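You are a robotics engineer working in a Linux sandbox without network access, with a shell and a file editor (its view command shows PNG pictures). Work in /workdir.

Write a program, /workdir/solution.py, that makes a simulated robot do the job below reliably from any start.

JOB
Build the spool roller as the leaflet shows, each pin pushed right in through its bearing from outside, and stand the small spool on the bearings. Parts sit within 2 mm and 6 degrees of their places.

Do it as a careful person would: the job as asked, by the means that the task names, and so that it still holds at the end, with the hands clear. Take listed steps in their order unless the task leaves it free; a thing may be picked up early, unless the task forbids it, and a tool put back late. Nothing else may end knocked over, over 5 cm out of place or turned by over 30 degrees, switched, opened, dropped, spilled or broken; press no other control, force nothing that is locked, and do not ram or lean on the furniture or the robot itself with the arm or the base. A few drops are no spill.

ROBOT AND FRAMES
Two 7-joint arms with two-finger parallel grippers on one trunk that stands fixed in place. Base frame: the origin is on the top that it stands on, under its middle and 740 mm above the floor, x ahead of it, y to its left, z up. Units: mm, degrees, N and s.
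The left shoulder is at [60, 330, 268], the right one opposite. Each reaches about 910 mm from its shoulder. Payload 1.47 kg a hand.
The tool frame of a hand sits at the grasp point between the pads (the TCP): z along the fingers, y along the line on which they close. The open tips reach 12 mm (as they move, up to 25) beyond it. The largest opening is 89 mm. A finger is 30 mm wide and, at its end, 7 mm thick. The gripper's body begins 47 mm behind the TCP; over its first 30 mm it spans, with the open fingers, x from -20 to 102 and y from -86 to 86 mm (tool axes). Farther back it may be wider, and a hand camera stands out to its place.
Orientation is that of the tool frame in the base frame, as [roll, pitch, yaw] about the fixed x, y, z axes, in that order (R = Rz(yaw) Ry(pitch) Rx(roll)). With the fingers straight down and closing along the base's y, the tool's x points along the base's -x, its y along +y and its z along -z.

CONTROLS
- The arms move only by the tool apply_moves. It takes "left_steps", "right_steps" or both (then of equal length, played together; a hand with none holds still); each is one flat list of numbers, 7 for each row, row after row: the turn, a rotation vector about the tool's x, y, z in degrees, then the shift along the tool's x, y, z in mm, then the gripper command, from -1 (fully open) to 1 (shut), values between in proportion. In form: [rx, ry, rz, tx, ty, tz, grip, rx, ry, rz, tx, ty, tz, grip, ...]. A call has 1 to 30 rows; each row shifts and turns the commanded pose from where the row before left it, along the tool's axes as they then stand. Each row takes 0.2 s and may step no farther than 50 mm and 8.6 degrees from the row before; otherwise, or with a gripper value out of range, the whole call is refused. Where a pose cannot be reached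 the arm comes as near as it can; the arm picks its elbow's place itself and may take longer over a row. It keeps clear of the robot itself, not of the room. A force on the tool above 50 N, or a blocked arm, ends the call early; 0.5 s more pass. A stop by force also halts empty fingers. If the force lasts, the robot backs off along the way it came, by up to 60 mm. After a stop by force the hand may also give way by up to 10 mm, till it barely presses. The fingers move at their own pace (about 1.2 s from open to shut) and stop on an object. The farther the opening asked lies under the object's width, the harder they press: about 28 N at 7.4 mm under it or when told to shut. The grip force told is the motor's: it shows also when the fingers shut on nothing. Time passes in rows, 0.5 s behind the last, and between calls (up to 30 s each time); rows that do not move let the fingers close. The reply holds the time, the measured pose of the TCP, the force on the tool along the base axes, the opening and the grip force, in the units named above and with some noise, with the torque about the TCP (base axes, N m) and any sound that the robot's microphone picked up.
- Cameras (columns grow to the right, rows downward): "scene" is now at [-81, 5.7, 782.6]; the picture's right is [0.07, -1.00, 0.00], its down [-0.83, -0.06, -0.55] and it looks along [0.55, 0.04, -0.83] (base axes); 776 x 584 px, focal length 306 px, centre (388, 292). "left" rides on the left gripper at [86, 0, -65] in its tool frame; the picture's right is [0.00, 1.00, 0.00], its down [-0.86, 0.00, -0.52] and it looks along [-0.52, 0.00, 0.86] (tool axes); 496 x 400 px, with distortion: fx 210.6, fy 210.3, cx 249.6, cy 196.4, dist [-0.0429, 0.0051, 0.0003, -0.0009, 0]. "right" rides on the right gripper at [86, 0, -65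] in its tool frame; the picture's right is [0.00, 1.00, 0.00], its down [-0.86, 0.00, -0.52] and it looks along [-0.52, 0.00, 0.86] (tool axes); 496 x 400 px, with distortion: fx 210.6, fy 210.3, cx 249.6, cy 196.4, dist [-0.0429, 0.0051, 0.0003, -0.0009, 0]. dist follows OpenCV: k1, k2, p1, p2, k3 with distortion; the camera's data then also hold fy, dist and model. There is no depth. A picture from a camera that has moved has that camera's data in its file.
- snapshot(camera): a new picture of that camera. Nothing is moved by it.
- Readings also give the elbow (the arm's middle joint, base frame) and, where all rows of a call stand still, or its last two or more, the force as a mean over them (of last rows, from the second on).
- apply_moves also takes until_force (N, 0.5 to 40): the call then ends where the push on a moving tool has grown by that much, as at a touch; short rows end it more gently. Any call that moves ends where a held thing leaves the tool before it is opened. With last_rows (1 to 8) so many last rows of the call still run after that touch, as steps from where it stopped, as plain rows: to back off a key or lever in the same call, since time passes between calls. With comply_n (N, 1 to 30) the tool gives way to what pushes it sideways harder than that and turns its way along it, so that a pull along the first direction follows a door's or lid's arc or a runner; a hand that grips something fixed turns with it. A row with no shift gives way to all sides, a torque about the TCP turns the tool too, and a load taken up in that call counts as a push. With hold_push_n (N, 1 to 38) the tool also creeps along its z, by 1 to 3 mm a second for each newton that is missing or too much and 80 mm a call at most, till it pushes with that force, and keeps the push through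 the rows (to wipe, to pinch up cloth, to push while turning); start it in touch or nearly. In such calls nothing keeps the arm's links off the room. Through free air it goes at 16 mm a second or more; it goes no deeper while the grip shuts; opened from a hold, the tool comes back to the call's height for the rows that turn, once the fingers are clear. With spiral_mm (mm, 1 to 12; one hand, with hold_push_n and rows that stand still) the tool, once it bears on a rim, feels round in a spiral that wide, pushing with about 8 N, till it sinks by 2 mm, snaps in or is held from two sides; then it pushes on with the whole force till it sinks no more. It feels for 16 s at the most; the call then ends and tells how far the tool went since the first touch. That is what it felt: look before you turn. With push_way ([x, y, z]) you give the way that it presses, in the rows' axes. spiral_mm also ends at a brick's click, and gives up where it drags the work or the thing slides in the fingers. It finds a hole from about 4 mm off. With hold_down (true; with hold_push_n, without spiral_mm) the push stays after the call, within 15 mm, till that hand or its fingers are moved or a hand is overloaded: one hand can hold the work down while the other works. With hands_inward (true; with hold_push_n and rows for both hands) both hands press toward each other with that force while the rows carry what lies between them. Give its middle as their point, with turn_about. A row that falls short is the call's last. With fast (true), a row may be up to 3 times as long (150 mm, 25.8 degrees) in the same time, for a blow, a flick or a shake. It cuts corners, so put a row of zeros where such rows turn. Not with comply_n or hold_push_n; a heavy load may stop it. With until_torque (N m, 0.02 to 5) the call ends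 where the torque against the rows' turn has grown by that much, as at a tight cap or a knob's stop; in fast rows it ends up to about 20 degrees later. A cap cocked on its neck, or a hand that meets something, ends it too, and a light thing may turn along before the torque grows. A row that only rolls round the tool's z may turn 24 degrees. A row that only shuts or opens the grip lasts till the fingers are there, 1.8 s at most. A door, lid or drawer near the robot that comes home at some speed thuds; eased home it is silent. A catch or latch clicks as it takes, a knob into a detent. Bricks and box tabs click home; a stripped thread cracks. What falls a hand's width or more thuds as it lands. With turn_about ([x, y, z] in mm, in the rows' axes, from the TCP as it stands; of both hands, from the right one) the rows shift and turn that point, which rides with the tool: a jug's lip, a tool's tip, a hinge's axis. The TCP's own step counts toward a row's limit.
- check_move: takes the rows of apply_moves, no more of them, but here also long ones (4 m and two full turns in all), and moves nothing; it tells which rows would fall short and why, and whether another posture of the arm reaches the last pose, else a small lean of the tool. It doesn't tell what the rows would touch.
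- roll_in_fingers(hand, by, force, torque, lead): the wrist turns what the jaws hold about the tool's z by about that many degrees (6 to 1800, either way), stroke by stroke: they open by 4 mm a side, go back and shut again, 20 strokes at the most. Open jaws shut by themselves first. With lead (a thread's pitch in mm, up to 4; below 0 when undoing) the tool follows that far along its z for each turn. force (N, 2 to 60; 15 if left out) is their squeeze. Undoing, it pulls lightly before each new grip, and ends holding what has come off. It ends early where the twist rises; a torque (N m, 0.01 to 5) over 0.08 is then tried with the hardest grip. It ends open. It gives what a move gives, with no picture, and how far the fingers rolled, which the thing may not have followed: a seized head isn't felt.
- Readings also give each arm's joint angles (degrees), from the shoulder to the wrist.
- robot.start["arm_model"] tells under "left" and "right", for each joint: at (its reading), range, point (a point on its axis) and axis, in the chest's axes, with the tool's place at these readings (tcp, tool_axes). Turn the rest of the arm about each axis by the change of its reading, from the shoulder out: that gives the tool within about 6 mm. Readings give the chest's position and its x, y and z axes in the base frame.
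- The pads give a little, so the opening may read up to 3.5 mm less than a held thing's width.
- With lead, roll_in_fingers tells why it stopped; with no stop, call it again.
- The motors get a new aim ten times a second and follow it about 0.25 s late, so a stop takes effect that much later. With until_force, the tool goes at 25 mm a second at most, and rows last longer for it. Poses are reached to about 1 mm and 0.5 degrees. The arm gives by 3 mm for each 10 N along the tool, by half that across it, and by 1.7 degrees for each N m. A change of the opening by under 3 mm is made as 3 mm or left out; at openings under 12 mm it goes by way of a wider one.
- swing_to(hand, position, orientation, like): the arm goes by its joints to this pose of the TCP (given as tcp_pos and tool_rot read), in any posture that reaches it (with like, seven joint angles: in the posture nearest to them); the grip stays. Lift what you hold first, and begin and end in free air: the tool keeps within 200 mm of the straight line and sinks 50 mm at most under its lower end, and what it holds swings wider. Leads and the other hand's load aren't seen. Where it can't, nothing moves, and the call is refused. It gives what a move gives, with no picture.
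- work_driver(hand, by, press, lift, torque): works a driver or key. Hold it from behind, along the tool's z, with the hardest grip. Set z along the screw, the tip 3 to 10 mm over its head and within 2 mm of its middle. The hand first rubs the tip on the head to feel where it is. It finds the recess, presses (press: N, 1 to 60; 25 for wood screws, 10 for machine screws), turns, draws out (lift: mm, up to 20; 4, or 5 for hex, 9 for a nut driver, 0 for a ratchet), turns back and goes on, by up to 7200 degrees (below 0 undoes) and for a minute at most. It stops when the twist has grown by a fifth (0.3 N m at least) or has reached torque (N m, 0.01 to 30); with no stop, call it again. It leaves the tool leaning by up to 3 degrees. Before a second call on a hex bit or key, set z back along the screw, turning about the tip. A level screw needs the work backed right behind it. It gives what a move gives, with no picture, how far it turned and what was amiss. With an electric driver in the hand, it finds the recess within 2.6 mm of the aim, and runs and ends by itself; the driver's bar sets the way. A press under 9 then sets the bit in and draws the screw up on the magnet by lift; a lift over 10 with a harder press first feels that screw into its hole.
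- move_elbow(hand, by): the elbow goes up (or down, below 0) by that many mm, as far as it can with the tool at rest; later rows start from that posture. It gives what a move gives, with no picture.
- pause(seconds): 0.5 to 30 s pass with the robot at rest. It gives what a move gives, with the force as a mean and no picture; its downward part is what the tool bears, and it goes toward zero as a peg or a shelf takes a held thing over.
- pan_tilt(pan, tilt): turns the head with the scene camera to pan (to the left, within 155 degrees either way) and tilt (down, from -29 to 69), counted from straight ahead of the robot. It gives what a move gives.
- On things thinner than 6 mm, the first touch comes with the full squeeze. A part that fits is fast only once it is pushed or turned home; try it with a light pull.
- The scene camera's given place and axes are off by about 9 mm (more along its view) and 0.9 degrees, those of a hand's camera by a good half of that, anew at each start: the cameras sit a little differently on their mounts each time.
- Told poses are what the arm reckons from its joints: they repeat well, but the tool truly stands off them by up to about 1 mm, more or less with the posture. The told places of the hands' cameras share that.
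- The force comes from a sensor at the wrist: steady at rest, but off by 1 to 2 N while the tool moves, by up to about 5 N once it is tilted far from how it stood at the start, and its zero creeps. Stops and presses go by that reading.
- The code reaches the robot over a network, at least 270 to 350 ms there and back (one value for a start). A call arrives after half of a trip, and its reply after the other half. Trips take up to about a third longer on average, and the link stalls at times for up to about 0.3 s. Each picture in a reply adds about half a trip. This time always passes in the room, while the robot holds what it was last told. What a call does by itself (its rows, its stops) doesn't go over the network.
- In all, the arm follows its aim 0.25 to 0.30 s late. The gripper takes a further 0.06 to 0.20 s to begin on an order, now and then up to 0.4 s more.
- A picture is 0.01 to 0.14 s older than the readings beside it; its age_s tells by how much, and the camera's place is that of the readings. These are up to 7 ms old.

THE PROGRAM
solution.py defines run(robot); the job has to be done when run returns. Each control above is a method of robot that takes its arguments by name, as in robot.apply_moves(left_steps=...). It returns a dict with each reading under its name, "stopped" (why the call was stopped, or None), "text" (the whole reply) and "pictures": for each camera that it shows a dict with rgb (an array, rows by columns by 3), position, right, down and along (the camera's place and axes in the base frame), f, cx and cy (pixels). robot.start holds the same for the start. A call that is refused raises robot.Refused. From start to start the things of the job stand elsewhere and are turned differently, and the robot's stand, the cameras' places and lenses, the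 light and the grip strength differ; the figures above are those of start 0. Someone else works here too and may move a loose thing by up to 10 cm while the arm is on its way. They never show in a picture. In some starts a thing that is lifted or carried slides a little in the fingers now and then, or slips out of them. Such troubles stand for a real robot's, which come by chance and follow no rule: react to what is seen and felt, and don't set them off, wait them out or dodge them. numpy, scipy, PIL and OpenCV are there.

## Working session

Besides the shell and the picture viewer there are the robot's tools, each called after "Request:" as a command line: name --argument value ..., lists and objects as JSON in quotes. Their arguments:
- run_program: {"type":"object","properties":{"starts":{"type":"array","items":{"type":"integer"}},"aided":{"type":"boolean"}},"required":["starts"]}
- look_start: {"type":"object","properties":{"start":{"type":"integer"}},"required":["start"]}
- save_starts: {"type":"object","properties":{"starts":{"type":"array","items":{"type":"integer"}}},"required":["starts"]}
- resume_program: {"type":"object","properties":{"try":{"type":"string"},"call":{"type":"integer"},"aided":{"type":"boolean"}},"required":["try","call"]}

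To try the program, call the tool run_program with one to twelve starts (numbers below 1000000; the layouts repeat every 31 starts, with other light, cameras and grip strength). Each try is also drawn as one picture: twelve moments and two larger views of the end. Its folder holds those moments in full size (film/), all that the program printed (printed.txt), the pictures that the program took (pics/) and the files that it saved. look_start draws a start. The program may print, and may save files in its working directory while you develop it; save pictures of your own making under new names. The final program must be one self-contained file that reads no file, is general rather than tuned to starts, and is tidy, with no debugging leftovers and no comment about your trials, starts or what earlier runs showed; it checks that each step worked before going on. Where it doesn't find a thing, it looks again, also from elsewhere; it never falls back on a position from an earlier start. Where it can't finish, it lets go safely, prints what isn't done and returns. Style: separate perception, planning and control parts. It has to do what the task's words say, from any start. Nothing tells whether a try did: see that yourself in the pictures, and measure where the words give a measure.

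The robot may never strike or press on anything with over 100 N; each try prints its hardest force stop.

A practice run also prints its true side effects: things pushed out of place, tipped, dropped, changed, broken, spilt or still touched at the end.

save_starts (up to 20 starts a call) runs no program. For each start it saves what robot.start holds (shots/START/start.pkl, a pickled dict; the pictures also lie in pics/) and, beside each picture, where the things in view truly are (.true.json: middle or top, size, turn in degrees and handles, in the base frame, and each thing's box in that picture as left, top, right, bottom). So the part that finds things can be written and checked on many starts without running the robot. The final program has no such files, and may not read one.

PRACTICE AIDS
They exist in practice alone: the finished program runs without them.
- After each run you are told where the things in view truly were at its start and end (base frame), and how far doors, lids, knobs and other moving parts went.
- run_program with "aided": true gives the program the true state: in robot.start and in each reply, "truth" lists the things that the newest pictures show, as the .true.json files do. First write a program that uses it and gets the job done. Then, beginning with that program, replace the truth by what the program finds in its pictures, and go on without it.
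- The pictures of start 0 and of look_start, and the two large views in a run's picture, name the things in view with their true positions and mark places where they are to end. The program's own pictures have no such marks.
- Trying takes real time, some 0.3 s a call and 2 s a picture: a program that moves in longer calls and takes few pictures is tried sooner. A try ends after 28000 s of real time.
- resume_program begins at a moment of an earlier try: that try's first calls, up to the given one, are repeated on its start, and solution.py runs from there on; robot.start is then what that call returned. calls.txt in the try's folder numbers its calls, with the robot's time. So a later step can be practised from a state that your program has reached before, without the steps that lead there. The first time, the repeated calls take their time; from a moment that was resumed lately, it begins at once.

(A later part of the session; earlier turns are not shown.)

```bash
cd /workdir; cat src/g_job.py
```

```text
# ======================================================================================
# The job
# ======================================================================================

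PIN_HOME = 1.2          # a pin that stands out less than this is right in
PIN_STARTED = 18.5      # one that stands out less than this is well into the outer cheek
FORCE_LIMIT = 50.0      # the force at which the robot stops itself


class Job:
    """Looks at the roller, does the first step that is still open, and looks again."""

    def __init__(self, robot):
        self.link, self.bench = Link(robot), Bench()
        self.planner = Planner(robot.start, self.bench)
        self.pilot = Pilot(self.link, self.planner)
        self.arms = self.pilot.arms
        self.built = self.done = False
        self.tries = Counter()
        self.fumbled = []    # tool poses at which a stray part was not caught

    def run(self):
        self.bench.survey(Picture(self.link.reply['pictures']['scene']), ['leaflet'])
        self.bench.unsure.add('leaflet')
        try:
            self.work()
        except Stuck as stuck:
            print(f'Not done: {stuck}. {len(self.empty_forks())} bearings, '
                  f'{len(FORKS) - len(self.bench.pins) + len(self.proud_pins())} pins and the spool are not in place.')
        for arm in sorted(self.arms.values(), key=lambda hand: hand.load is None):
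            self.clear_hand(arm)

    def work(self):
        shaken = False
        while not self.done:
            try:
                if shaken:
                    self.recover()
                shaken = False
                self.allow(50, 'the steps lead nowhere')
                self.next_step()
            except Setback as setback:
                print(f'Setback: {setback}.')
                self.allow(20, 'too much went wrong')
                if isinstance(setback, NoWay):
                    self.bench.unsure.update(('leaflet', 'base'))
                shaken = True

    def allow(self, most, reason):
        """Counts a try, and gives up for this reason after so many."""
        self.tries[reason] += 1
        if self.tries[reason] > most:
            raise Stuck(reason)

    def empty_forks(self):
        return [fork for fork in FORKS if fork not in self.bench.bearings]

    def proud_pins(self):
        return [fork for fork, standout in self.bench.pins.items() if standout > PIN_HOME]

    def next_step(self):
        if self.bench.unsure:
            self.survey()
        for arm in self.arms.values():
            if arm.mount is None:
                self.pilot.calibrate(arm)
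        if self.holder() and self.holder().makeshift:
            self.put_down(self.holder())
        if self.built:
            return self.stand_spool()
        self.inspect()
        empty, proud = self.empty_forks(), self.proud_pins()
        if not empty and not proud and len(self.bench.pins) == len(FORKS):
            self.built = True
        elif self.set_base():
            pass
        elif empty:
            self.fit_bearing(empty[0])
        elif proud:
            self.press_again(proud[0])
        else:
            self.fit_next_pin()

    def recover(self):
        """Notes what has left the fingers, and brings low hands up out of the work."""
        self.link.call('pause', seconds=2)
        for arm in self.arms.values():
            if arm.lost_load:
                if is_spool(arm.load):
                    self.bench.unsure.add('spool')
                self.bench.lost_at = arm.pose[:3, 3]
                arm.release(40)
            if arm.pose[2, 3] < 90:
                arm.lift(90 - arm.pose[2, 3], step=10)

    def clear_hand(self, arm):
        """Puts down what a hand still holds, and takes it well away from the work."""
        for _ in range(3):
            try:
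                self.recover()
                if arm.load is not None:
                    self.put_down(arm)
                return self.pilot.park(arm)
            except Setback as setback:
                print(f'Setback: {setback}.')

    # Looking --------------------------------------------------------------------------

    def overviews(self):
        """Pictures of the table: from the scene camera with the arms out of its view, then from the raised hands."""
        for arm in self.arms.values():
            self.pilot.park(arm)
        for pan, tilt in (0, 55), (20, 50), (-20, 50), (0, 40):
            self.link.call('pan_tilt', pan=pan, tilt=tilt)
            yield Picture(self.link.snapshot('scene'))
        for arm, (x, y) in itertools.product(self.arms.values(), ((480, 250), (600, 60))):
            with suppress(NoWay):
                above = shift(x, OWN_SIDE[arm.side] * y, PARK_HEIGHT) @ FINGERS_DOWN
                self.pilot.go(self.pilot.alone(arm), [[pose] for pose in both_ways(above)], arm.opening)
                yield arm.look()

    def survey(self, names=()):
        """Finds the named things and all missing ones; one that does not show is taken to be where it was seen."""
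        self.bench.unsure.update(names)
        for picture in self.overviews():
            self.bench.survey(picture, self.bench.missing())
            if not self.bench.unsure:
                return
        missing = ' and the '.join(self.bench.missing())
        self.allow(2, f'the {missing} could not be found')
        if all(getattr(self.bench, name) is not None for name in self.bench.unsure):
            self.bench.unsure.clear()
        raise Setback(f'no camera shows the {missing}')

    def view_base(self, arm, yaws):
        """A picture of the base from above, with the hand at one of these angles to it."""
        bench = self.bench
        for _ in range(4):
            thought = bench.base
            self.pilot.go(arm, [[view_pose(thought[:2, 3], heading(thought) + yaw, 115)] for yaw in yaws], arm.opening)
            picture = arm.look()
            surprise = bench.see_base(picture)
            if surprise is None:
                self.survey()
                continue
            if bench.correction is None:
                bench.correct((bench.base - thought)[:2, 3] * (apart(bench.base, thought) < 35))
            if surprise < 20:
                return picture
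        raise Setback('the base is not seen well')

    def inspect(self):
        """Reads off which parts are in the base; looks from its other end as well where one seems to be gone."""
        bench, arm = self.bench, self.pilot.alone(self.holder() or self.arms['right'])
        picture = self.view_base(arm, (0, 180))
        bench.see_forks([picture])
        accounted = len(bench.placed(BEARINGS)) + len(bench.placed(PINS)) + (arm.load is not None)
        if 0 < accounted < 2 * len(FORKS):
            base, opposite = bench.base, heading(arm.pose) - heading(bench.base) + 180
            with suppress(NoWay):
                second = self.view_base(arm, opposite + np.array([0, 25, -25]))
                bench.see_forks([picture, second] if apart(base, bench.base) < 3 else [second])

    def check_base(self, arm, allowance):
        """Measures the base from where the hand is; gives the picture."""
        picture = arm.look()
        surprise = self.bench.see_base(picture)
        if surprise is None or surprise > allowance:
            raise Setback('the base is not where it was')
        return picture

    def view_tray(self):
        """Looks at the whole tray from the pins' side, and reads off which parts are on it."""
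        arm, bench = self.pilot.alone(self.arms['right']), self.bench
        for _ in range(3):
            thought = bench.tray
            self.pilot.go(arm, [[thought @ upright(0, -10, -90, 200) @ FINGERS_DOWN]], arm.opening)
            picture = arm.look()
            tray = TRAY_KIND.locate(picture, thought, [(LEAFLET, bench.leaflet)])
            if tray is None:
                self.survey(['tray'])
                continue
            bench.tray = upright(*tray[:2, 3], heading(tray))
            if apart(tray, thought) < 30:
                return bench.see_stock(picture)
        raise Setback('the tray is not seen well')

    def look_from(self, choices):
        """One hand's pictures, one from each choice of tool poses to which it finds a way."""
        everywhere = [[pose] for poses in choices for pose in poses]
        side, merit = self.planner.best_side(everywhere, SEARCH_OPENING, self.pilot.busy_first())
        pictures = []
        for poses in choices if merit > 0 else ():
            arm = self.pilot.alone(self.arms[side])
            arm.set_opening(SEARCH_OPENING)
            with suppress(NoWay):
                self.pilot.go(arm, [[pose] for pose in poses], SEARCH_OPENING)
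                pictures.append(arm.look())
        return pictures

    def find_stray(self, part):
        """Searches the table outward from where a part was lost, looking round the likeliest place after each view."""
        bench, suspects = self.bench, []
        visited = np.zeros((0, 3))

        def promise(suspect):
            return suspect[0] - 0.16 * (norm(visited - suspect[1], axis=1) < 12).sum()

        for count, lookout in enumerate(self.planner.lookouts(bench.tray[:3, 3] if bench.lost_at is None
                                                              else bench.lost_at)):
            yaw = 100 * (count + self.tries[f'a {part.name} is lost'])
            for picture in self.look_from([[view_pose(lookout, yaw + way, 150) for way in (0, 180, 90, -90)]]):
                suspects += bench.suspects(part, picture)
            suspects = [suspect for suspect in suspects if promise(suspect) > 0.25]
            LOG('suspects', np.array([[fit[0], *fit[1]] for fit in suspects]))
            if suspects:
                _, place = max(suspects, key=promise)
                pictures = self.look_from([[slant_view(place, yaw + third + aside) for aside in (0, 25, -25, 50, -50)]
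                                           for third in (0, 120, 240)])
                state = part.measure(pictures, place, bench) if len(pictures) > 1 else None
                if state is not None:
                    bench.lost_at = state[:3]
                    return state
                visited = np.vstack([visited, place])
        self.allow(1, f'a {part.name} is lost')
        raise Setback(f'a {part.name} is not found')

    # Gripping -------------------------------------------------------------------------

    def holder(self):
        return next((arm for arm in self.arms.values() if arm.load is not None), None)

    @staticmethod
    def grasp(arm, hold, name):
        """Comes down on a thing with open fingers and shuts them on it; gives its pose in the tool frame."""
        tool, wide = hold.place @ hold.grip, arm.opening
        if not arm.steer(tool, step=5, until_force=4):
            if apart(arm.pose, tool) > 3:
                raise Setback(f'the fingers met something on their way to the {name}')
            arm.move(shift(z=arm.pose[2, 3] - arm.aim[2, 3] + 0.7) @ arm.aim)
        arm.set_opening(0)
        LOG('grasp', inv(tool) @ arm.pose, arm.opening, arm.reading('ft_force'))
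        if not hold.width - 3 < arm.opening < hold.width + 1.5:
            found = arm.opening
            arm.set_opening(wide)
            raise Setback(f'the fingers shut to {found:.0f} mm on the {name}')
        arm.taken_at, arm.makeshift, held = arm.pose, not hold.fits, inv(hold.grip)
        held[[0, 2], 3] = (inv(arm.pose) @ hold.place)[[0, 2], 3]
        return held

    def put_down(self, arm):
        """Puts the spool back where it was taken, or lays a small part on an open place of the table."""
        goals, among = [arm.taken_at], None
        if not is_spool(arm.load):
            goals = self.planner.places_to_lay(arm.side, arm.taken_at, arm.load)
            among = self.planner.obstacles() + [column(*self.bench.base[:2, 3], BASE_SWEEP, TAB_TOP)]
        paths = [[shift(z=60) @ goal, goal] for goal in goals]
        goal = goals[self.pilot.go(self.pilot.alone(arm), paths, arm.opening, among)]
        if arm.move(shift(z=14) @ goal, step=8, until_force=3):
            arm.steer(shift(z=0.3) @ goal, step=2.5, until_force=3)
        self.bench.lost_at = (goal @ arm.load[1])[:3, 3]
        arm.release(arm.opening + 12)
        arm.lift(60, step=15)

    def fetch_stray(self, part, holds, wanted):
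        """Finds and takes a part that has left its place; one that lies awkwardly is first laid down elsewhere."""
        for _ in range(3):
            state = self.find_stray(part)
            bonuses = {side: 12 * (side in wanted) - 3 * k for k, side in enumerate(self.pilot.busy_first())}
            pick = self.planner.pick_hold(holds(part.pose(state)), bonuses, self.fumbled)
            if pick is None:
                self.allow(3, f'a {part.name} lies where the fingers cannot get at it')
                raise Setback(f'the fingers have no room at the {part.name}')
            side, hold, opening = pick
            arm, tool = self.pilot.alone(self.arms[side]), hold.place @ hold.grip
            self.fumbled.append(tool)
            self.pilot.go(arm, [[shift(z=50) @ tool, tool]], opening)
            arm.set_opening(opening)
            arm.move(shift(z=22) @ tool, step=10, until_force=5)
            closer, support = part.refine([arm.look()], state, (1, 1, 0, 0, 0), [(BASE, self.bench.base)])
            LOG('closer', support, closer - state)
            if support > 0.5:
                hold = hold._replace(place=shift(*(closer - state)[:3]) @ hold.place)
            arm.load = part.shape, self.grasp(arm, hold, part.name)
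            self.fumbled.pop()
            arm.lift(60, step=12)
            if hold.fits:
                return arm
            self.put_down(arm)
        raise Setback(f'the {part.name} cannot be taken so that it fits')

    @contextmanager
    def taking(self, part, index):
        """Counts a miss against a part's place on the tray unless the part is taken from it."""
        self.bench.misses[part, index] += 1
        self.bench.lost_at = self.bench.stock[part][index][:3, 3]
        yield self.bench.stock[part][index]
        self.bench.misses[part, index] -= 1
        del self.bench.stock[part][index]

    # The base -------------------------------------------------------------------------

    def set_base(self):
        """Moves the base to where both hands can work on it, unless it is there; tells whether it did."""
        base = self.bench.base
        merit = self.planner.rate_work_poses([base])[0] if abs(heading(base)) < 50 else -np.inf
        if merit > AMPLE_ROOM - 10:
            return False
        goal, best = self.planner.work_pose(base)
        LOG('work pose', merit, best, goal)
        if merit > best - 8:
            return False
        self.move_base(goal, [wrap(heading(goal) - heading(base), 180)])
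        return True

    def move_base(self, goal, twists):
        """Takes the base by its tabs, carries it to the goal's place and turns it there by one of the angles."""
        bench, ways = self.bench, list(itertools.product(twists, both_ways(BASE_GRIP)))

        def path(angle, grip):
            there = upright(*goal[:2, 3], heading(bench.base), bench.base[2, 3] + 2)
            return ([shift(z=55) @ bench.base @ grip, bench.base @ grip]
                    + [there @ turn('z', angle * share) @ grip for share in np.linspace(0, 1, 5)])

        paths = [path(*way) for way in ways]
        free_first = sorted(('right', 'left'), key=lambda side: self.arms[side].load is not None)
        arm = self.pilot.alone(self.arms[self.planner.best_side(paths, 82, free_first)[0]])
        if arm.load is not None:
            self.put_down(arm)
        angle, grip = ways[self.pilot.go(arm, paths, 82)]
        arm.set_opening(82)
        self.check_base(arm, 10)
        above, _, *stations = path(angle, grip)
        arm.move(above)
        self.grasp(arm, Hold(bench.base, grip, BASE_GRIP_WIDTH), 'base')
        try:
            arm.lift(2)
            for station in stations[::2]:
                if not arm.move(station, step=10, until_force=8):
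                    raise Setback('the base met something')
            arm.lift(-2)
        finally:
            bench.base = arm.pose @ inv(grip)
            arm.set_opening(82)
        arm.lift(55)

    # The bearings ---------------------------------------------------------------------

    def fetch_bearing(self):
        """Takes a bearing, a stray one first; gives the arm that holds it."""
        self.view_tray()
        if len(self.bench.placed(BEARINGS)) < len(FORKS):
            return self.fetch_stray(BEARINGS, bearing_holds, OWN_SIDE)
        with self.taking(BEARINGS, min(self.bench.stock[BEARINGS])) as rough:
            paths = [[shift(z=height) @ place @ BEARING_GRIP for height in (50, 0)] for place in both_ways(rough)]
            arm = self.pilot.alone(self.arms[self.planner.best_side(paths, 22)[0]])
            rough = both_ways(rough)[self.pilot.go(arm, paths, 22)]
            arm.set_opening(22)
            arm.move(shift(z=22) @ rough @ BEARING_GRIP, step=10, until_force=5)
            bearing = measure_pocketed_bearing(arm.look(), rough)
            if bearing is None:
                raise Setback('the bearing is not where it was')
            arm.load = BEARING, self.grasp(arm, Hold(bearing, BEARING_GRIP, BEARING_WIDTH), 'bearing')
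        arm.lift(55, step=12)
        return arm

    def fit_bearing(self, fork):
        """Lowers a bearing into a fork's slot as far as the fingers allow, and lets it drop onto its seat."""
        arm, bench = self.holder() or self.fetch_bearing(), self.bench
        grip, entry = inv(arm.load[1]), CHEEK_TOP + BEARING_RADIUS - AXLE_Z
        stride, least_depth = (0.8, 1.5) if arm.opening > 2 * BEARING_WIDTH else (0.5, 6)

        def over(height, aside=0.0):
            return bench.base @ seat @ shift(0, aside, height) @ grip

        seats = both_ways(bearing_seat(fork))[::-fork[0]]
        paths = [[shift(z=height) @ bench.base @ seat @ grip for height in (50, 5)] for seat in seats]
        seat = seats[self.pilot.go(arm, paths, arm.opening)]
        self.check_base(arm, 10)
        for aside in stride * np.array([0, 1, -1, 2, -2, 3, -3]):
            arm.steer(over(entry + 9), step=10, until_force=4)
            self.check_base(arm, 6)
            arm.steer(over(entry + 5, aside), step=2, until_force=4)
            arm.steer(over(entry + 1.5, aside), step=2, until_force=4)
            arm.steer(over(3, aside), step=2.5, until_force=3)
            LOG('bearing in', aside, inv(bench.base @ seat) @ arm.pose @ inv(grip))
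            if arm.pose[2, 3] < over(entry - least_depth)[2, 3]:
                break
        else:
            arm.makeshift = True
            raise Setback('the bearing does not go into its slot')
        arm.move(shift(z=arm.pose[2, 3] - arm.aim[2, 3] + 0.7) @ arm.aim)
        bench.lost_at = over(0)[:3, 3]
        arm.release(arm.opening + 7)
        arm.lift(40)

    # The pins -------------------------------------------------------------------------

    def fit_next_pin(self):
        """Has a hand fit a pin on its own side of the base, or turns the base round where none can."""
        bench = self.bench
        vacant = {side: [fork for fork in FORKS if fork[1] == OWN_SIDE[side] and fork not in bench.pins]
                  for side in OWN_SIDE}
        arm = self.holder() or self.fetch_pin([side for side in vacant if vacant[side]])
        if arm is None or not vacant[arm.side]:
            self.move_base(bench.base, (180, -180))
        else:
            self.fit_pin(arm, vacant[arm.side][0])

    def fetch_pin(self, wanted):
        """Takes a pin, a stray one first; gives the arm that holds it, or None where no wanted arm gets at one."""
        self.view_tray()
        if len(self.bench.placed(PINS)) < len(FORKS):
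            return self.fetch_stray(PINS, pin_holds, wanted)
        side, index = self.planner.pick_pin(self.bench.stock[PINS], wanted)
        if side not in wanted:
            return None
        arm = self.pilot.alone(self.arms[side])
        with self.taking(PINS, index) as rough:
            self.pilot.go(arm, [[shift(z=height) @ rough @ PIN_GRIP for height in (65, 0)]], 30)
            arm.set_opening(30)
            arm.move(shift(z=24) @ rough @ PIN_GRIP, step=10, until_force=5)
            pin = racked_pin(arm.look(), rough)
            if pin is None:
                raise Setback('the pin is not where it was')
            arm.load = PIN, self.grasp(arm, Hold(pin, PIN_GRIP, HEAD_WIDTH), 'pin')
        arm.lift(70, step=12)
        return arm

    def fit_pin(self, arm, fork):
        """Starts the held pin in its hole, takes the fingers behind its head and presses it home."""
        ready = self.bench.base @ pin_seat(fork) @ shift(-32) @ inv(arm.load[1])
        self.pilot.go(arm, [[shift(z=50) @ ready, ready]], 30)
        self.check_base(arm, 10)
        with self.backed(arm, fork) as standout:
            to_go = self.start_pin(arm, fork, standout)
            pin = arm.aim @ arm.load[1]
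            self.bench.lost_at = pin[:3, 3]
            arm.release(26)
            arm.move(pin @ shift(-19) @ PIN_GRIP, step=8)
            arm.set_opening(0)
            self.press_pin(arm, fork, standout, max(to_go, 13), 25)

    def press_again(self, fork):
        self.allow(8, 'a pin does not go right in')
        if self.holder():
            self.put_down(self.holder())
        arm = self.pilot.alone(self.arms['left' if fork[1] == OWN_SIDE['left'] else 'right'])
        to_go = self.bench.pins[fork]
        ready = press_pose(self.bench.base, fork, HEAD_LENGTH + to_go + 6, PRESS_LEAN)
        self.pilot.go(arm, [[shift(z=50) @ ready, ready]], arm.opening)
        arm.set_opening(0)
        self.check_base(arm, 10)
        with self.backed(arm, fork) as standout:
            if not arm.move(ready, step=8, until_force=4):
                raise Setback('the fingers met something behind the pin')
            self.press_pin(arm, fork, standout, to_go, 44)

    @contextmanager
    def backed(self, arm, fork):
        """Has the other hand back the base in line with a fork's pin; both hands draw back afterwards.

        Yields a function that tells, from both hands' poses, how far a point stands out of the fork."""
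        bench, helper, opposite = self.bench, self.pilot.other(arm), (fork[0], -fork[1])
        head = HEAD_LENGTH + max(bench.pins[opposite], 0) if opposite in bench.pins else 0
        ready, against = (press_pose(bench.base, opposite, head + gap, BACKING_LEAN) for gap in (6, -0.5))
        outward = bench.base[:3, 1] * fork[1]
        self.pilot.go(helper, [[shift(z=50) @ ready, ready]], helper.opening)
        helper.set_opening(0)
        if not helper.move(ready, step=8, until_force=4):
            raise Setback('the backing fingers met something')
        helper.steer(against, step=2)

        def standout(point):
            return (point - helper.pose @ PRESS_EDGE)[:3, 3] @ outward - 2 * FORK_FACE_Y - head

        try:
            yield standout
        finally:
            if arm.load is not None and standout(arm.pose @ arm.load[1]) < PIN_STARTED:
                arm.release(26)
            back = {arm: 30 if arm.load is not None and arm.pose[2, 3] < 70 else 7, helper: -7}
            move_together({hand: shift(*outward * way) @ hand.pose for hand, way in back.items()}, 8)
            move_together({hand: shift(z=55) @ hand.aim for hand in back}, 4)

    def start_pin(self, arm, fork, standout):
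        """Feeds the pin through the outer cheek until it meets the tight fit; tells how far it has still to go."""
        def at(to_go, aside=0.0, up=0.0):
            return self.bench.base @ pin_seat(fork) @ shift(-to_go, aside, up + 0.6) @ inv(arm.load[1])

        if not arm.move(at(32), step=8, until_force=4):
            raise Setback('the pin met something beside the base')
        for aside, up in (0, 0), (0, 1.4), (0, -1.6), (1.5, 0), (-1.5, 0):
            arm.load = PIN, measure_held_pin(self.check_base(arm, 8), arm.load[1])
            arm.steer(at(28.5, aside, up), step=2)
            arm.steer(at(25.5, aside, up), step=2)
            arm.steer(at(4, aside, up), step=2.5, until_force=5)
            LOG('pin in', aside, up, standout(arm.pose @ arm.load[1]), inv(at(0)) @ arm.pose,
                self.bench.base[:3, :3].T @ arm.reading('ft_force'))
            if standout(arm.pose @ arm.load[1]) < PIN_STARTED:
                arm.move(shift(*(arm.pose - arm.aim)[:3, 3]) @ arm.aim @ shift(2))
                return standout(arm.pose @ arm.load[1])
            arm.move(at(32), step=5)
        arm.makeshift = True
        raise Setback('the pin does not go into its hole')

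    def press_pin(self, arm, fork, standout, to_go, least_force):
        """Both hands close in along the pin, each kept on its line, until it is home or the robot stops them."""
        base, helper, before = self.bench.base, self.pilot.other(arm), np.inf
        arm.move(press_pose(base, fork, HEAD_LENGTH + to_go + 4, PRESS_LEAN), step=5, until_force=6)
        for _ in range(40):
            force = max(norm(hand.reading('ft_force')) for hand in (arm, helper))
            left_over = standout(arm.pose @ PRESS_EDGE) - HEAD_LENGTH
            LOG('press', force, left_over, *[(inv(base) @ hand.pose @ PRESS_EDGE)[:3, 3].round(1) for hand in (arm, helper)], *[(base[:3, :3].T @ hand.reading('ft_force')).round() for hand in (arm, helper)])
            if left_over < -6:
                raise Setback('the fingers are not on the pin')
            if force > least_force and before - 0.4 < left_over < -0.3:
                return
            before, stride, goals = left_over, np.clip(0.2 * (FORCE_LIMIT - force) - 0.3, 0.8, 3), {}
            for hand, side in (arm, fork[1]), (helper, -fork[1]):
                x, _, z = (inv(base) @ hand.pose @ PRESS_EDGE)[:3, 3]
                rise = 0.7 * (AXLE_Z - z) + 0.15 * hand.reading('ft_force')[2]
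                goals[hand] = shift(*base[:3, :3] @ (0.5 * (fork[0] * FORK_X - x), -side * stride, rise)) @ hand.aim
            if not move_together(goals, 1):
                return

    # The spool ------------------------------------------------------------------------

    def fetch_spool(self):
        """Takes the spool by its flanges; gives the arm that holds it."""
        bench, grips, among = self.bench, both_ways(SPOOL_GRIP), self.planner.obstacles(spool=False)
        for _ in range(4):
            thought = bench.spool
            paths = [[shift(z=height) @ thought @ grip for height in (100, 0)] for grip in grips]
            side, _ = self.planner.best_side(paths, FULL_OPENING, self.pilot.busy_first(), among)
            arm = self.pilot.alone(self.arms[side])
            grip = grips[self.pilot.go(arm, paths, FULL_OPENING, among)]
            arm.set_opening(FULL_OPENING)
            spool = SPOOL_KIND.locate(arm.look(), thought, [(LEAFLET, bench.leaflet)])
            if spool is None:
                self.survey(['spool'])
                continue
            bench.spool = spool
            if apart(spool, thought) < 8 and abs(wrap(heading(spool) - heading(thought))) < 8:
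                break
        else:
            raise Setback('the spool is not seen well')
        if not arm.move(shift(z=60) @ spool @ grip, until_force=5):
            raise Setback('the fingers met something above the spool')
        arm.load = SPOOL, self.grasp(arm, Hold(spool, grip, SPOOL_WIDTH), 'spool')
        arm.lift(max(SPOOL_SEATED_Z + 45 - spool[2, 3], 30), step=10)
        return arm

    def stand_spool(self):
        """Lowers the spool between the tabs onto the bearings, and checks how it stands."""
        self.allow(6, 'the spool does not come to stand on the bearings')
        arm, bench = self.holder() or self.fetch_spool(), self.bench
        ways = [(aside, upright(0, 0, angle, SPOOL_SEATED_Z)) for aside in (100, -100) for angle in (0, 180)]
        paths = [[bench.base @ shift(0, y, z) @ seat @ SPOOL_GRIP for y, z in ((aside, 45), (0, 45), (0, 0))]
                 for aside, seat in ways]
        aside, seat = ways[self.pilot.go(self.pilot.alone(arm), paths, arm.opening)]
        picture = self.check_base(arm, 25)
        held = measure_spool(picture, picture.tool @ arm.load[1], held=True)
        if held is not None:
            arm.load = SPOOL, inv(picture.tool) @ held
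        seated = bench.base @ seat @ FINGERS_DOWN @ shift(*-arm.load[1][:3, 3])
        if not (arm.move(shift(z=45) @ seated, step=15, until_force=5)
                and arm.steer(shift(z=22) @ seated, step=5, until_force=3)):
            raise Setback('the spool met something above the roller')
        arm.steer(shift(z=-5) @ seated, step=2.5, until_force=3)
        LOG('spool down', inv(seated) @ arm.pose, arm.reading('ft_force'))
        if apart(arm.pose, seated) > 4:
            arm.lift(45, step=10)
            raise Setback('the spool does not come down onto the bearings')
        arm.release(70)
        bench.spool = bench.base @ seat
        arm.lift(80, step=15)
        arm.move(shift(*0.7 * aside * bench.base[:3, 1]) @ arm.aim)
        self.check_spool(arm.look(), seat)

    def check_spool(self, picture, seat):
        bench = self.bench
        spool = measure_spool(picture, bench.spool, held=False)
        if spool is None:
            bench.unsure.add('spool')
            raise Setback('the spool is not where it was stood')
        bench.spool = spool
        bench.see_base(picture)
        off = inv(bench.base @ seat) @ spool
        LOG('spool', off)
        if norm(off[:3, 3]) > 2.5 or off[1, 1] < np.cos(np.radians(4)):
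            raise Setback('the spool does not sit right')
        self.done = True


def run(robot):
    Job(robot).run()
```

```bash
cd /workdir; cat src/f_control.py src/e_plan.py | head -700 | cut -c1-140 | head -c 29000
```

```text
# ======================================================================================
# Control
# ======================================================================================

MOST_GIVE = 1.3    # mm for each N; a hand farther off its aim than this explains has been given a new aim


class Setback(Exception):
    """A step went wrong in a way that another try may mend."""


class Refusal(Setback):
    """The robot turned a call down; nothing moved."""


class NoWay(Setback):
    """An arm can't get to where it is wanted."""


class Stuck(Exception):
    """The job can't be finished."""


class Link:
    """The robot's controls, and its latest readings."""

    def __init__(self, robot):
        self.robot, self.reply = robot, robot.start

    def call(self, control, **arguments):
        """Works a control; gives why it was stopped, or None."""
        try:
            self.reply = getattr(self.robot, control)(**arguments)
        except self.robot.Refused as refusal:
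            raise Refusal(f'{control} was refused: {refusal}') from None
        return self.reply['stopped']

    def snapshot(self, camera):
        self.call('pause', seconds=0.5)
        return self.robot.snapshot(camera=camera)['pictures'][camera]


class Arm:
    """One arm with its gripper and camera; it moves to poses given in the base frame."""

    def __init__(self, link, side):
        self.link, self.side = link, side
        self.aim, self.grip = self.pose, self.grip_for(self.opening)
        self.mount = None       # the camera's pose in the tool frame, once it has been measured
        self.load = None        # the held thing's shape, and its pose in the tool frame
        self.taken_at = None    # the tool's pose where it last took a thing
        self.makeshift = False  # whether that thing has to be put down and taken anew before it can be fitted

    def reading(self, name):
        return np.array(self.link.reply[f'{self.side}_{name}'], float)

    @property
    def pose(self):
        turned = Rotation.from_euler('xyz', self.reading('tool_rot'), degrees=True)
        return frame(self.reading('tcp_pos'), turned.as_matrix())

    @property
    def joints(self):
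        return self.reading('joint angles')

    @property
    def opening(self):
        return float(self.reading('opening'))

    @property
    def lost_load(self):
        return self.load is not None and self.opening < 3

    def check_load(self):
        if self.lost_load:
            raise Setback(f'the {self.side} hand has lost what it held')

    @staticmethod
    def grip_for(opening):
        return float(np.interp(opening, (0, 14.8, 21.9, 44.9, 66.8, 88.7), (1, 0.66, 0.5, 0, -0.5, -1)))

    def rows(self, goal, count):
        """The flat list of rows that leads straight from the aim to a pose."""
        way, swing = goal[:3, 3] - self.aim[:3, 3], rotation_vector(inv(self.aim) @ goal)
        stations = [shift(*way * share) @ self.aim @ twist(np.r_[0, 0, 0, swing * share])
                    for share in np.linspace(0, 1, count + 1)]
        return [float(value) for a, b in zip(stations, stations[1:])
                for value in (*swing / count, *(inv(a) @ b)[:3, 3], self.grip)]

    def move(self, goal, step=30.0, until_force=None):
        """Goes straight to a pose, a step each row; tells whether it got there without a touch."""
        start, way = self.aim, goal[:3, 3] - self.aim[:3, 3]
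        count = int(np.clip(np.ceil(max(norm(way) / step, norm(rotation_vector(inv(start) @ goal)) / 7)), 1, 30))
        options = {} if until_force is None else {'until_force': until_force}
        stopped = self.link.call('apply_moves', **{f'{self.side}_steps': self.rows(goal, count)}, **options)
        self.aim = goal
        if stopped and until_force and 'on the row' in stopped:
            self.aim = shift(*way * ((self.pose - goal)[:3, 3] @ way) / max(way @ way, 1e-9)) @ goal
        elif stopped or apart(self.pose, goal) > 5 + (until_force or 0):
            self.aim = self.pose
            raise Setback(f'the {self.side} hand did not get there: {stopped or "out of reach"}')
        self.check_load()
        return not stopped

    def steer(self, goal, **options):
        """A move that makes up for how far the tool now stands off its aim."""
        return self.move(goal @ inv(self.pose) @ self.aim, **options)

    def lift(self, height, **options):
        return self.move(shift(z=height) @ self.aim, **options)

    def swing(self, goal, joints):
        """Goes by the joints to a pose, in the posture nearest to the given one."""
        angles = Rotation.from_matrix(goal[:3, :3]).as_euler('xyz', degrees=True)
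        stopped = self.link.call('swing_to', hand=self.side, position=goal[:3, 3].tolist(),
                                 orientation=angles.tolist(), like=joints.tolist())
        self.aim = goal
        if stopped or apart(self.pose, goal) > 5:
            self.aim = self.pose
            raise Setback(f'the {self.side} arm did not swing through: {stopped or "out of reach"}')
        self.check_load()

    def set_opening(self, opening):
        if abs(self.grip_for(opening) - self.grip) > 1e-3:
            self.grip = self.grip_for(opening)
            self.link.call('apply_moves', **{f'{self.side}_steps': self.rows(self.aim, 1)})

    def release(self, opening):
        self.load, self.makeshift = None, False
        self.set_opening(opening)

    def look(self):
        data = self.link.snapshot(self.side)
        return Picture(data, self.pose, self.opening, CAMERA_MOUNT if self.mount is None else self.mount, self.load)


def move_together(goals, count):
    """Moves both arms at once and lets them settle so that the forces read true; tells whether they got there."""
    steps = {}
    for arm, goal in goals.items():
        steps[f'{arm.side}_steps'] = arm.rows(goal, count) + 2 * ([0.0] * 6 + [arm.grip])
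        arm.aim = goal
    stopped = arm.link.call('apply_moves', **steps)
    for arm in goals:
        if stopped or apart(arm.pose, arm.aim) > 4 + MOST_GIVE * norm(arm.reading('ft_force')):
            arm.aim = arm.pose
    return not stopped


class Pilot:
    """Takes the arms through free air, in the postures and by the routes that the planner finds."""

    def __init__(self, link, planner):
        self.planner = planner
        self.arms = {side: Arm(link, side) for side in OWN_SIDE}
        self.parked = set()

    def other(self, arm):
        return self.arms['left' if arm.side == 'right' else 'right']

    def busy_first(self):
        """Both sides, that of an arm at work first."""
        return sorted(('right', 'left'), key=lambda side: self.arms[side] in self.parked)

    def travel(self, arm, goal, joints):
        """Goes to a pose in a given posture; tells whether there was a way."""
        other = self.other(arm)
        routes = self.planner.routes(arm.side, arm.joints, joints, arm.opening, arm.load,
                                     self.planner.body(other.side, other.joints[None], other.opening, other.load))
        LOG('route', arm.side, goal, joints, np.array(routes[0][:2]) if routes else None)
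        for up, down, above in routes[:1]:
            self.parked.discard(arm)
            if up:
                arm.lift(up)
            try:
                arm.swing(shift(z=down) @ goal, above)
            except Refusal:
                return False
            if down:
                arm.move(goal)
        return bool(routes)

    def go(self, arm, paths, opening, among=None):
        """Goes to the start of the path that suits the arm best, the earlier ones preferred; gives its index."""
        merits, postures = self.planner.rate(arm.side, paths, opening, arm.load, among)
        costs = abs(postures[:, :, 0] - arm.joints)[..., :3].max(2) / 60 + np.arange(len(paths))[:, None]
        for index in np.argsort(np.nan_to_num(costs) - merits, axis=None)[:5]:
            path, elbow = np.unravel_index(index, merits.shape)
            if merits[path, elbow] > -3:
                self.make_way(self.other(arm), self.planner.body(arm.side, postures[path, elbow], opening, arm.load))
                if self.travel(arm, paths[path][0], postures[path, elbow, 0]):
                    return int(path)
        raise NoWay(f'the {arm.side} arm finds no way to where it is needed')

    def make_way(self, arm, body):
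        """Parks a parked arm anew where the other one would come too near it."""
        if arm in self.parked and self.planner.room(arm.side, arm.joints, arm.opening, arm.load, body) < 20:
            self.parked.discard(arm)
            self.park(arm, [body])

    def park(self, arm, shunned=()):
        if arm not in self.parked:
            poses, blocks = self.planner.park_poses(arm.side, shunned)
            self.go(arm, [[pose] for pose in poses], FULL_OPENING, blocks)
            self.parked.add(arm)

    def calibrate(self, arm):
        """Measures where a hand's camera sits, from views of its fingers against different parts of the table."""
        self.alone(arm).set_opening(FULL_OPENING)
        pictures = []
        for pose in self.planner.finger_views(arm.side):
            with suppress(NoWay):
                self.go(arm, [[pose]], FULL_OPENING)
                pictures.append(arm.look())
                arm.mount = camera_mount(pictures)
            if arm.mount is not None:
                return
        raise Setback(f'the {arm.side} camera does not show the fingers well')

    def alone(self, arm):
        """Gets the other arm out of this one's way."""
        self.park(self.other(arm))
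        return arm


# ======================================================================================
# Planning: postures and routes
# ======================================================================================

ELBOWS = np.array([0, 45, -45, 90, -90, 150, -150])
AMPLE_ROOM = 30.0


class Block:
    """An obstacle: a box, or a drum about its y axis."""

    def __init__(self, pose, half, drum=False):
        self.inverse, self.half, self.drum = inv(pose), np.array(half, float), drum

    def distance(self, points):
        x, y, z = np.moveaxis(abs(moved(self.inverse, points)), -1, 0)
        local = np.stack([np.hypot(x, z), y, 0 * z] if self.drum else [x, y, z], -1)
        return norm(np.maximum(local - self.half, 0), axis=-1)


class Balls:
    """An obstacle made of balls: the other arm."""

    def __init__(self, centres, radii):
        self.centres, self.radii = centres, radii

    def distance(self, points):
        return (norm(points[..., None, :] - self.centres, axis=-1) - self.radii).min(-1)


def column(x, y, radius, height):
    return Block(shift(x, y) @ turn('x', 90), (radius, height, 0), drum=True)


def is_spool(load):
    return load is not None and load[0] is SPOOL


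def hand_balls(opening, load=None):
    """Balls (x, y, z, radius) that wrap a hand and its load, in its tool frame."""
    fingers = [(0, side * (opening / 2 + out), z, radius) for side in (-1, 1)
               for out, z, radius in ((3, 8, 17), (10, -20, 21))]
    links = [(0, side * (opening / 4 + 40), -55, 25) for side in (-1, 1)]
    body = [(0, -18, -85, 38), (0, 18, -85, 38), (0, 0, -120, 45), (0, 0, -160, 45), (0, 0, -205, 48),
            (0, 0, -247, 52)]
    camera = [(80, 0, -70, 32), (50, 0, -105, 32)]
    held = [] if load is None else [(*load[1][:3, 3], SPOOL_RADIUS + 3 if is_spool(load) else SHAFT_LENGTH)]
    return np.array(fingers + links + body + camera + held, float)


class Chain:
    """An arm's kinematics; all methods work on many postures at once."""

    def __init__(self, start, side):
        model = start['arm_model'][side]
        chest = frame(start['chest position'], np.array(start['chest axes']).T)
        self.outward = 1 if side == 'left' else -1
        self.zero, self.limits = np.array(model['at']), np.array(model['range'])
        self.points, self.axes = moved(chest, model['point']), unit(np.array(model['axis']) @ chest[:3, :3].T)
        self.tool = chest @ frame(model['tcp'], Rotation.from_matrix(np.array(model['tool_axes']).T).as_matrix())
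        self.pedestal = column(*self.points[0, :2], 63, self.points[0, 2] + 30)

    def forward(self, joints):
        """The tool's poses, and each joint's point and axis."""
        angles, link, points, axes = np.radians(joints - self.zero), np.eye(4)[None], [], []
        for point, axis, angle in zip(self.points, self.axes, angles.T[:, :, None, None]):
            cross, step = np.cross(np.eye(3), axis), np.tile(np.eye(4), (len(joints), 1, 1))
            step[:, :3, :3] += np.sin(angle) * cross + (1 - np.cos(angle)) * (cross @ cross)
            step[:, :3, 3] = point - step[:, :3, :3] @ point
            link = link @ step
            points.append(link[:, :3, :3] @ point + link[:, :3, 3])
            axes.append(link[:, :3, :3] @ axis)
        return link @ self.tool, np.stack(points, 1), np.stack(axes, 1)

    def solve(self, goals, joints, elbows=None):
        """Postures for the goals near the given ones, nan for none; elbows sets how far out the elbow stands."""
        joints, lever = np.array(joints, float), 200.0
        outward = unit(np.cross((0, 0, self.outward), goals[:, :3, 3] - self.points[0]))
        for _ in range(18):
            tool, points, axes = self.forward(joints)
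            spin = np.cross(tool[:, :3, :3], goals[:, :3, :3], axis=1).sum(2) / 2
            error = np.c_[goals[:, :3, 3] - tool[:, :3, 3], lever * spin]
            slopes = np.dstack([np.cross(axes, tool[:, None, :3, 3] - points), lever * axes])
            if elbows is not None:
                sideways = (np.cross(axes, points[:, 3:4] - points) * outward[:, None]).sum(2) * (np.arange(7) < 3)
                error = np.c_[error, elbows - ((points[:, 3] - points[:, 0]) * outward).sum(1)]
                slopes = np.dstack([slopes, sideways])
            step = np.linalg.solve(slopes @ slopes.swapaxes(1, 2) + 50 * np.eye(7), slopes @ error[..., None])[..., 0]
            joints += np.degrees(step * np.minimum(1, 0.35 / (abs(step).max(1, keepdims=True) + 1e-9)))
        return np.where(norm(error[:, :6], axis=1, keepdims=True) < 1, joints, np.nan)

    def postures(self, goals, elbows):
        """Elbow-up postures for the goals."""
        way = goals[:, :3, 3] - self.points[0]
        azimuth = np.degrees(np.arctan2(way[:, 1], way[:, 0]))
        roll = np.degrees(np.arctan2(goals[:, 1, 0], goals[:, 0, 0])) - azimuth
        seeds, swivels = np.tile([0.0, 0, 0, 120, 0, 60, 0], (len(goals), 1)), 50 * np.tanh(elbows / 60)
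        seeds[:, 0], seeds[:, 1] = -self.outward * azimuth - swivels, 10 + abs(elbows) / 5
        seeds[:, 2], seeds[:, 6] = swivels, self.outward * roll
        return wrap(self.solve(goals, seeds, elbows) - self.limits.mean(1)) + self.limits.mean(1)

    def balls(self, joints, hand):
        """Centres and radii of the balls that wrap the arm; those of the hand come first."""
        tool, points, axes = self.forward(joints)
        shoulder, elbow, wrist = points[:, 0], points[:, 3], points[:, 5]
        upward, inward = unit(points[:, 2] - shoulder), -self.outward * axes[:, 1]
        upper = ((0, 77, 62), (50, 80, 61), (100, 70, 60), (150, 35, 58), (200, 0, 55))
        limb = [(shoulder + along * upward + aside * inward, radius) for along, aside, radius in upper]
        limb += [(elbow + share * (wrist - elbow), 70 - 15 * share) for share in np.linspace(0, 1, 5)]
        centres = hand[:, :3] @ tool[:, :3, :3].swapaxes(1, 2) + tool[:, None, :3, 3]
        return (np.concatenate([centres, np.stack([centre for centre, _ in limb], 1)], 1),
                np.r_[hand[:, 3], [radius for _, radius in limb]])

    def room(self, joints, hand, blocks, leaving=False):
        """How far postures keep from obstacles, the arm's own pedestal, the joints' limits and the full stretch.

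        When leaving the first posture, a part of the limb that comes no nearer than it is there has room enough."""
        centres, radii = self.balls(joints, hand)
        gaps = np.array([block.distance(centres) - radii for block in blocks])
        if leaving:
            limb = gaps[..., len(hand):]
            limb[limb > limb[:, :1] - 2] = AMPLE_ROOM
        own = (self.pedestal.distance(centres) - radii)[:, :len(hand)].min(1)
        limits = 2.5 * np.minimum(joints - self.limits[:, 0], self.limits[:, 1] - joints).min(1)
        shoulder, elbow, wrist = self.forward(joints)[1].swapaxes(0, 1)[[0, 3, 5]]
        slack = norm(elbow - shoulder, axis=1) + norm(wrist - elbow, axis=1) - norm(wrist - shoulder, axis=1)
        return np.nan_to_num(np.min([gaps.min((0, 2)), own, limits, slack], 0), nan=-1000)

    def rate(self, paths, hand, blocks):
        """For each path of tool poses and each place of the elbow: the merit, and the postures along it."""
        goals, elbows = np.repeat(paths, len(ELBOWS), 0).swapaxes(0, 1), np.tile(ELBOWS, len(paths))
        postures = [self.postures(goals[0], elbows)]
        for goal in goals[1:]:
            postures.append(self.solve(goal, postures[-1]))
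        room = np.min([self.room(joints, hand, blocks) for joints in postures], 0)
        merits = np.minimum(room, AMPLE_ROOM) - abs(elbows) / 30 - np.nan_to_num(postures[0][:, 2] / 45) ** 2
        return merits.reshape(len(paths), -1), np.stack(postures, 1).reshape(len(paths), len(ELBOWS), -1, 7)

    def routes(self, start, end, hand, blocks):
        """Ways from one posture to another: straight up, over by the joints, straight down.

        Gives (lift at the start, lift at the end, joints above the end), the best first."""
        lifts = np.array([0, 40, 90, 150, 220, 300])
        above = [self.solve(np.array([shift(z=lift) @ self.forward(joints[None])[0][0] for lift in lifts]),
                            np.tile(joints, (len(lifts), 1))) for joints in (start, end)]
        ways = []
        for up, down in itertools.product(range(len(lifts)), repeat=2):
            room = self.room(np.linspace(above[0][up], above[1][down], 24), hand, blocks, leaving=True).min()
            ways.append((min(room, AMPLE_ROOM) - (lifts[up] + lifts[down]) / 60, room, up, down))
        return [(lifts[up], lifts[down], above[1][down]) for _, room, up, down in sorted(ways, reverse=True)
                if room > 0]


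# ======================================================================================
# Planning: where the hands and the base go
# ======================================================================================

def corner_grip(lean):
    """A hand that leans about the line on which it closes, with the lower corner of its pads at the origin."""
    return turn('y', lean) @ FINGERS_DOWN @ shift(-np.sign(lean) * FINGER_HALF_WIDTH, 0, -PAD_REACH)


# The tool's pose in the frame of the thing that it grips.
BASE_GRIP, BASE_GRIP_WIDTH = shift(z=42) @ FINGERS_DOWN, 62.0
BEARING_GRIP = shift(z=26.5) @ FINGERS_DOWN
PIN_GRIP = upright(-17, 0, 180, 19.4) @ FINGERS_DOWN
SPOOL_GRIP = shift(z=47) @ FINGERS_DOWN
# Across a bearing's rim with the corners of the pads: takes it when it lies flat, and still lets it into a fork.
RIM_GRIP = shift(0, -2.3, -1) @ turn('x', -90) @ turn('z', 90) @ corner_grip(-68)
FINGER_PLAYS = (8, 4)    # how much wider than a stray part the fingers open
SEARCH_OPENING = 60.0
# The edge of the shut finger tips that does the pressing, in the tool frame.
PRESS_EDGE = shift(-FINGER_HALF_WIDTH, 0, 24.7)
PRESS_LEAN, BACKING_LEAN = 15, 22
# At its work pose the base has its y side +1 toward the left arm and -1 toward the right one.
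OWN_SIDE = {'left': 1, 'right': -1}
BASE_SWEEP, STIFF_LEVER, PARK_HEIGHT = 84.0, 520.0, 340.0
MAST = column(-10, 0, 40, 800)


def both_ways(tool):
    return [tool, tool @ turn('z', 180)]


def view_pose(target, yaw, height):
    """A tool pose from which the hand's camera has a place on the table well in view."""
    return upright(*target[:2], yaw, height) @ shift(-30) @ FINGERS_DOWN


def slant_view(target, yaw):
    """A tool pose from which the hand's camera looks slantwise at a place on the table, from near by."""
    return upright(*target[:2], yaw, 85) @ shift(20) @ FINGERS_DOWN


def press_pose(base, fork, distance, lean):
    """Shut fingers on a fork's axle line, that far outside its face, with the hand leaning outward."""
    edge = base @ pin_seat(fork) @ shift(-distance)
    return edge @ turn('z', 180) @ turn('y', lean) @ FINGERS_DOWN @ inv(PRESS_EDGE)


# A way to take a thing: its pose, the tool's pose in it, its width there, and whether it can be fitted like that.
Hold = namedtuple('Hold', 'place grip width fits cost', defaults=(True, 0.0))


def clearing_holds(place, stations, width):
    """Holds from above, with the pads' ends or corners, across those stations of a part whose y axis lies level."""
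    grips = [(shift(x, 0, z) @ FINGERS_DOWN, abs(x) / 6 + 1.5 * z) for x in (0, 7, -7, 12, -12) for z in (0, 4)]
    grips = [(grip @ shift(z=-PAD_REACH), cost) for grip, cost in grips]
    grips += [(corner_grip(lean), 2) for lean in (20, -20, 40, -40)]
    levelled = [upright(*at[:2, 3], heading(at @ turn('z', 90)) - 90, at[2, 3] - 2.3)
                for at in stations if abs(at[2, 1]) < 0.2]
    return [Hold(place, inv(place) @ at @ grip, width, False, cost) for at in levelled for grip, cost in grips]


def bearing_holds(pose):
    spun = [pose @ turn('y', spin) for spin in range(0, 360, 15)]
    grips = [(shift(x, 0, z) @ BEARING_GRIP, BEARING_WIDTH, abs(x) / 3 + z)
             for x, z in ((0, 0), (7, 0), (-7, 0), (0, 2.5))] + [(RIM_GRIP, 2 * BEARING_RADIUS, 3)]
    holds = [Hold(place, grip, width, True, cost)
             for at in spun for place in both_ways(at) for grip, width, cost in grips]
    return holds + clearing_holds(pose, [at @ turn('z', 90) for at in spun], 2 * BEARING_RADIUS)


def pin_holds(pose):
    holds = [Hold(pose, shift(x, 0, z) @ PIN_GRIP, HEAD_WIDTH, True, abs(x) / 2 + z)
             for x in (0, 6, -3) for z in (0, 2.5)]
    on_head, on_shaft = (clearing_holds(pose, [pose @ shift(x) @ turn('x', roll) for roll in range(0, 360, 30)], width)
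                         for x, width in ((-HEAD_LENGTH / 2, HEAD_WIDTH), (10, SHAFT_WIDTH)))
    head, pads = Block(pose @ shift(-HEAD_LENGTH / 2), (7, 7.5, 7.5)), finger_shape(SHAFT_WIDTH).wire(14)
    return holds + on_head + [hold for hold in on_shaft if head.distance(moved(hold.place @ hold.grip, pads)).min() > 1]


def laid_down(tool, load):
    """The tool's pose that lays its load on the table at the origin, much as it lay; a steep pin is leaned over."""
    shape, held = load
    rise = np.degrees(np.arcsin((tool @ held)[2, 0])) if shape is PIN else 0.0
    if abs(rise) > 25:
        tool = max((tool @ turn('y', lean) for lean in (45, -45)),
                   key=lambda leaned: leaned[2, 0] * 0.01 - abs((leaned @ held)[2, 0]))
    lowest = min(shape.lowest(tool @ held), finger_shape(HEAD_WIDTH).lowest(tool) - 0.5)
    return shift(*-(tool @ held)[:2, 3], -lowest) @ tool


class Planner:
    """Chooses postures and places that keep clear of what is on the bench."""

    def __init__(self, start, bench):
        self.chains, self.bench = {side: Chain(start, side) for side in OWN_SIDE}, bench

    def obstacles(self, spool=True):
        """The tall things; the spool is left out for the hand that takes it."""
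        bench, blocks = self.bench, [MAST]
        if bench.leaflet is not None:
            blocks.append(Block(bench.leaflet @ shift(0, -20.4, 132) @ turn('x', 60.8), (210, 151, 3)))
            blocks.append(Block(bench.leaflet @ shift(0, 65, 115) @ turn('x', 104), (142, 119, 3)))
        if bench.spool is not None and spool:
            blocks.append(Block(bench.spool, (SPOOL_RADIUS, SPOOL_WIDTH / 2, 0), drum=True))
        return blocks

    def rate(self, side, paths, opening, load=None, among=None):
        """Merits and postures for each path and each place of the elbow."""
        blocks = self.obstacles(not is_spool(load)) if among is None else among
        return self.chains[side].rate(paths, hand_balls(opening, load), blocks)

    def best_side(self, paths, opening, sides=('right', 'left'), among=None):
        """The arm that suits any of these paths best, the first one preferred, and its merit."""
        merits = [self.rate(side, paths, opening, among=among)[0].max() for side in sides]
        best = int(np.argmax(merits - 12 * np.arange(len(sides))))
        return sides[best], merits[best]

    def body(self, side, postures, opening, load):
        """An arm in all these postures, as an obstacle."""
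        centres, radii = self.chains[side].balls(postures, hand_balls(opening, load))
        return Balls(centres.reshape(-1, 3), np.tile(radii, len(postures)))

    def room(self, side, joints, opening, load, block):
        return self.chains[side].room(joints[None], hand_balls(opening, load), [block])[0]

    def routes(self, side, start, end, opening, load, other_arm):
        """Ways over the low things and round the tall ones and the other arm."""
        blocks = self.obstacles(not is_spool(load)) + [Block(np.eye(4), (2000, 2000, TAB_TOP)), other_arm]
        return self.chains[side].routes(start, end, hand_balls(opening, load), blocks)

    def clutter(self):
        """The low things that may stand in the fingers' way: the floors, and what rises from them."""
        bench = self.bench
        tray, base = bench.tray, bench.base
        walls = [Block(tray @ shift(y=side * 98), (130, 2, TRAY_RIM)) for side in (-1, 1)]
        walls += [Block(tray @ shift(side * 128), (2, 100, TRAY_RIM)) for side in (-1, 1)]
        walls += [Block(tray @ pocket @ shift(z=-13.3), (14.5, 7, 10)) for pocket in POCKETS]
        walls += [Block(tray @ rest @ shift(14, 0, -7.5), (2.5, 5, 4)) for rest in RESTS]
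        walls += [Block(base @ shift(x * FORK_X, y * SLOT_Y), (13, 12, CHEEK_TOP)) for x, y in FORKS]
        walls += [Block(base @ shift(y=side * 27.8), (12, 3.3, TAB_TOP)) for side in (-1, 1)]
        walls += [Block(pose, (BEARING_RADIUS, BEARING_WIDTH / 2, 0), drum=True) for pose in bench.placed(BEARINGS)]
        walls += [Block(pose @ shift(x), half) for pose in bench.placed(PINS)
                  for x, half in ((-7, (7, 7.5, 7.5)), (12, (12, 4, 4)))]
        return [Block(pose, half) for pose, *half in bench.floors()], walls

    def rate_holds(self, holds, play, fumbled):
        """Those holds that have room for fingers opened by so much more than the part, as (score, hold) pairs."""
        floors, walls = self.clutter()
        fingers = {width: np.vstack([gripper_screen(opening, 0).wire(14) for opening in (width, width + play)])
                   for width in {hold.width for hold in holds}}
        rated = []
        for hold in holds:
            tool, body = hold.place @ hold.grip, hand_balls(hold.width + play)[4:]
            lean = np.degrees(np.arccos(np.clip(-tool[2, 2], -1, 1)))
            if lean > 70:
                continue
            points, centres = moved(tool, fingers[hold.width]), moved(tool, body[:, :3])
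            room = min(3, *(5 * floor.distance(points).min() for floor in floors),
                       *(wall.distance(points).min() for wall in walls),
                       *((wall.distance(centres) - body[:, 3]).min() for wall in walls))
            misses = sum(apart(tool, other) < 5 and norm(rotation_vector(inv(tool) @ other)) < 20 for other in fumbled)
            if room > 0.3:
                rated.append((4 * room + 20 * (hold.fits and room > 1.2) - hold.cost - lean / 15 - 15 * misses, hold))
        return rated

    def pick_hold(self, holds, bonuses, fumbled):
        """The arm, the hold and the opening that suit a stray part best, or None; each arm has its bonus."""
        choices = []
        for play in FINGER_PLAYS:
            rated = self.rate_holds(holds, play, fumbled)
            paths = [[shift(z=height) @ hold.place @ hold.grip for height in (50, 0)] for _, hold in rated]
            for side, bonus in bonuses.items() if rated else ():
                choices += [(score + min(merit, 12) + bonus + 2 * play, side, hold, hold.width + play)
                            for (score, hold), merit in zip(rated, self.rate(side, paths, 30)[0].max(1)) if merit > 0]
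        best = max(choices, key=lambda choice: choice[0], default=None)
        LOG('holds', len(choices), *((best[0], best[1], best[2].grip, *best[2][2:], best[3]) if best else ()))
        return best and best[1:]

    def lookouts(self, near):
        """Places from which to search the table, those near a given one first."""
        grid = np.array([(x, y, 0.0) for x in range(150, 800, 150) for y in range(-600, 601, 150)])
        grid = grid[self.bench.inside_table(grid) > 0]
        return [near, near, *sorted(grid, key=lambda place: norm((place - near)[:2]))]

    def places_to_lay(self, side, tool, load):
        """Tool poses that lay a part taken at this pose where it has room and can b
```

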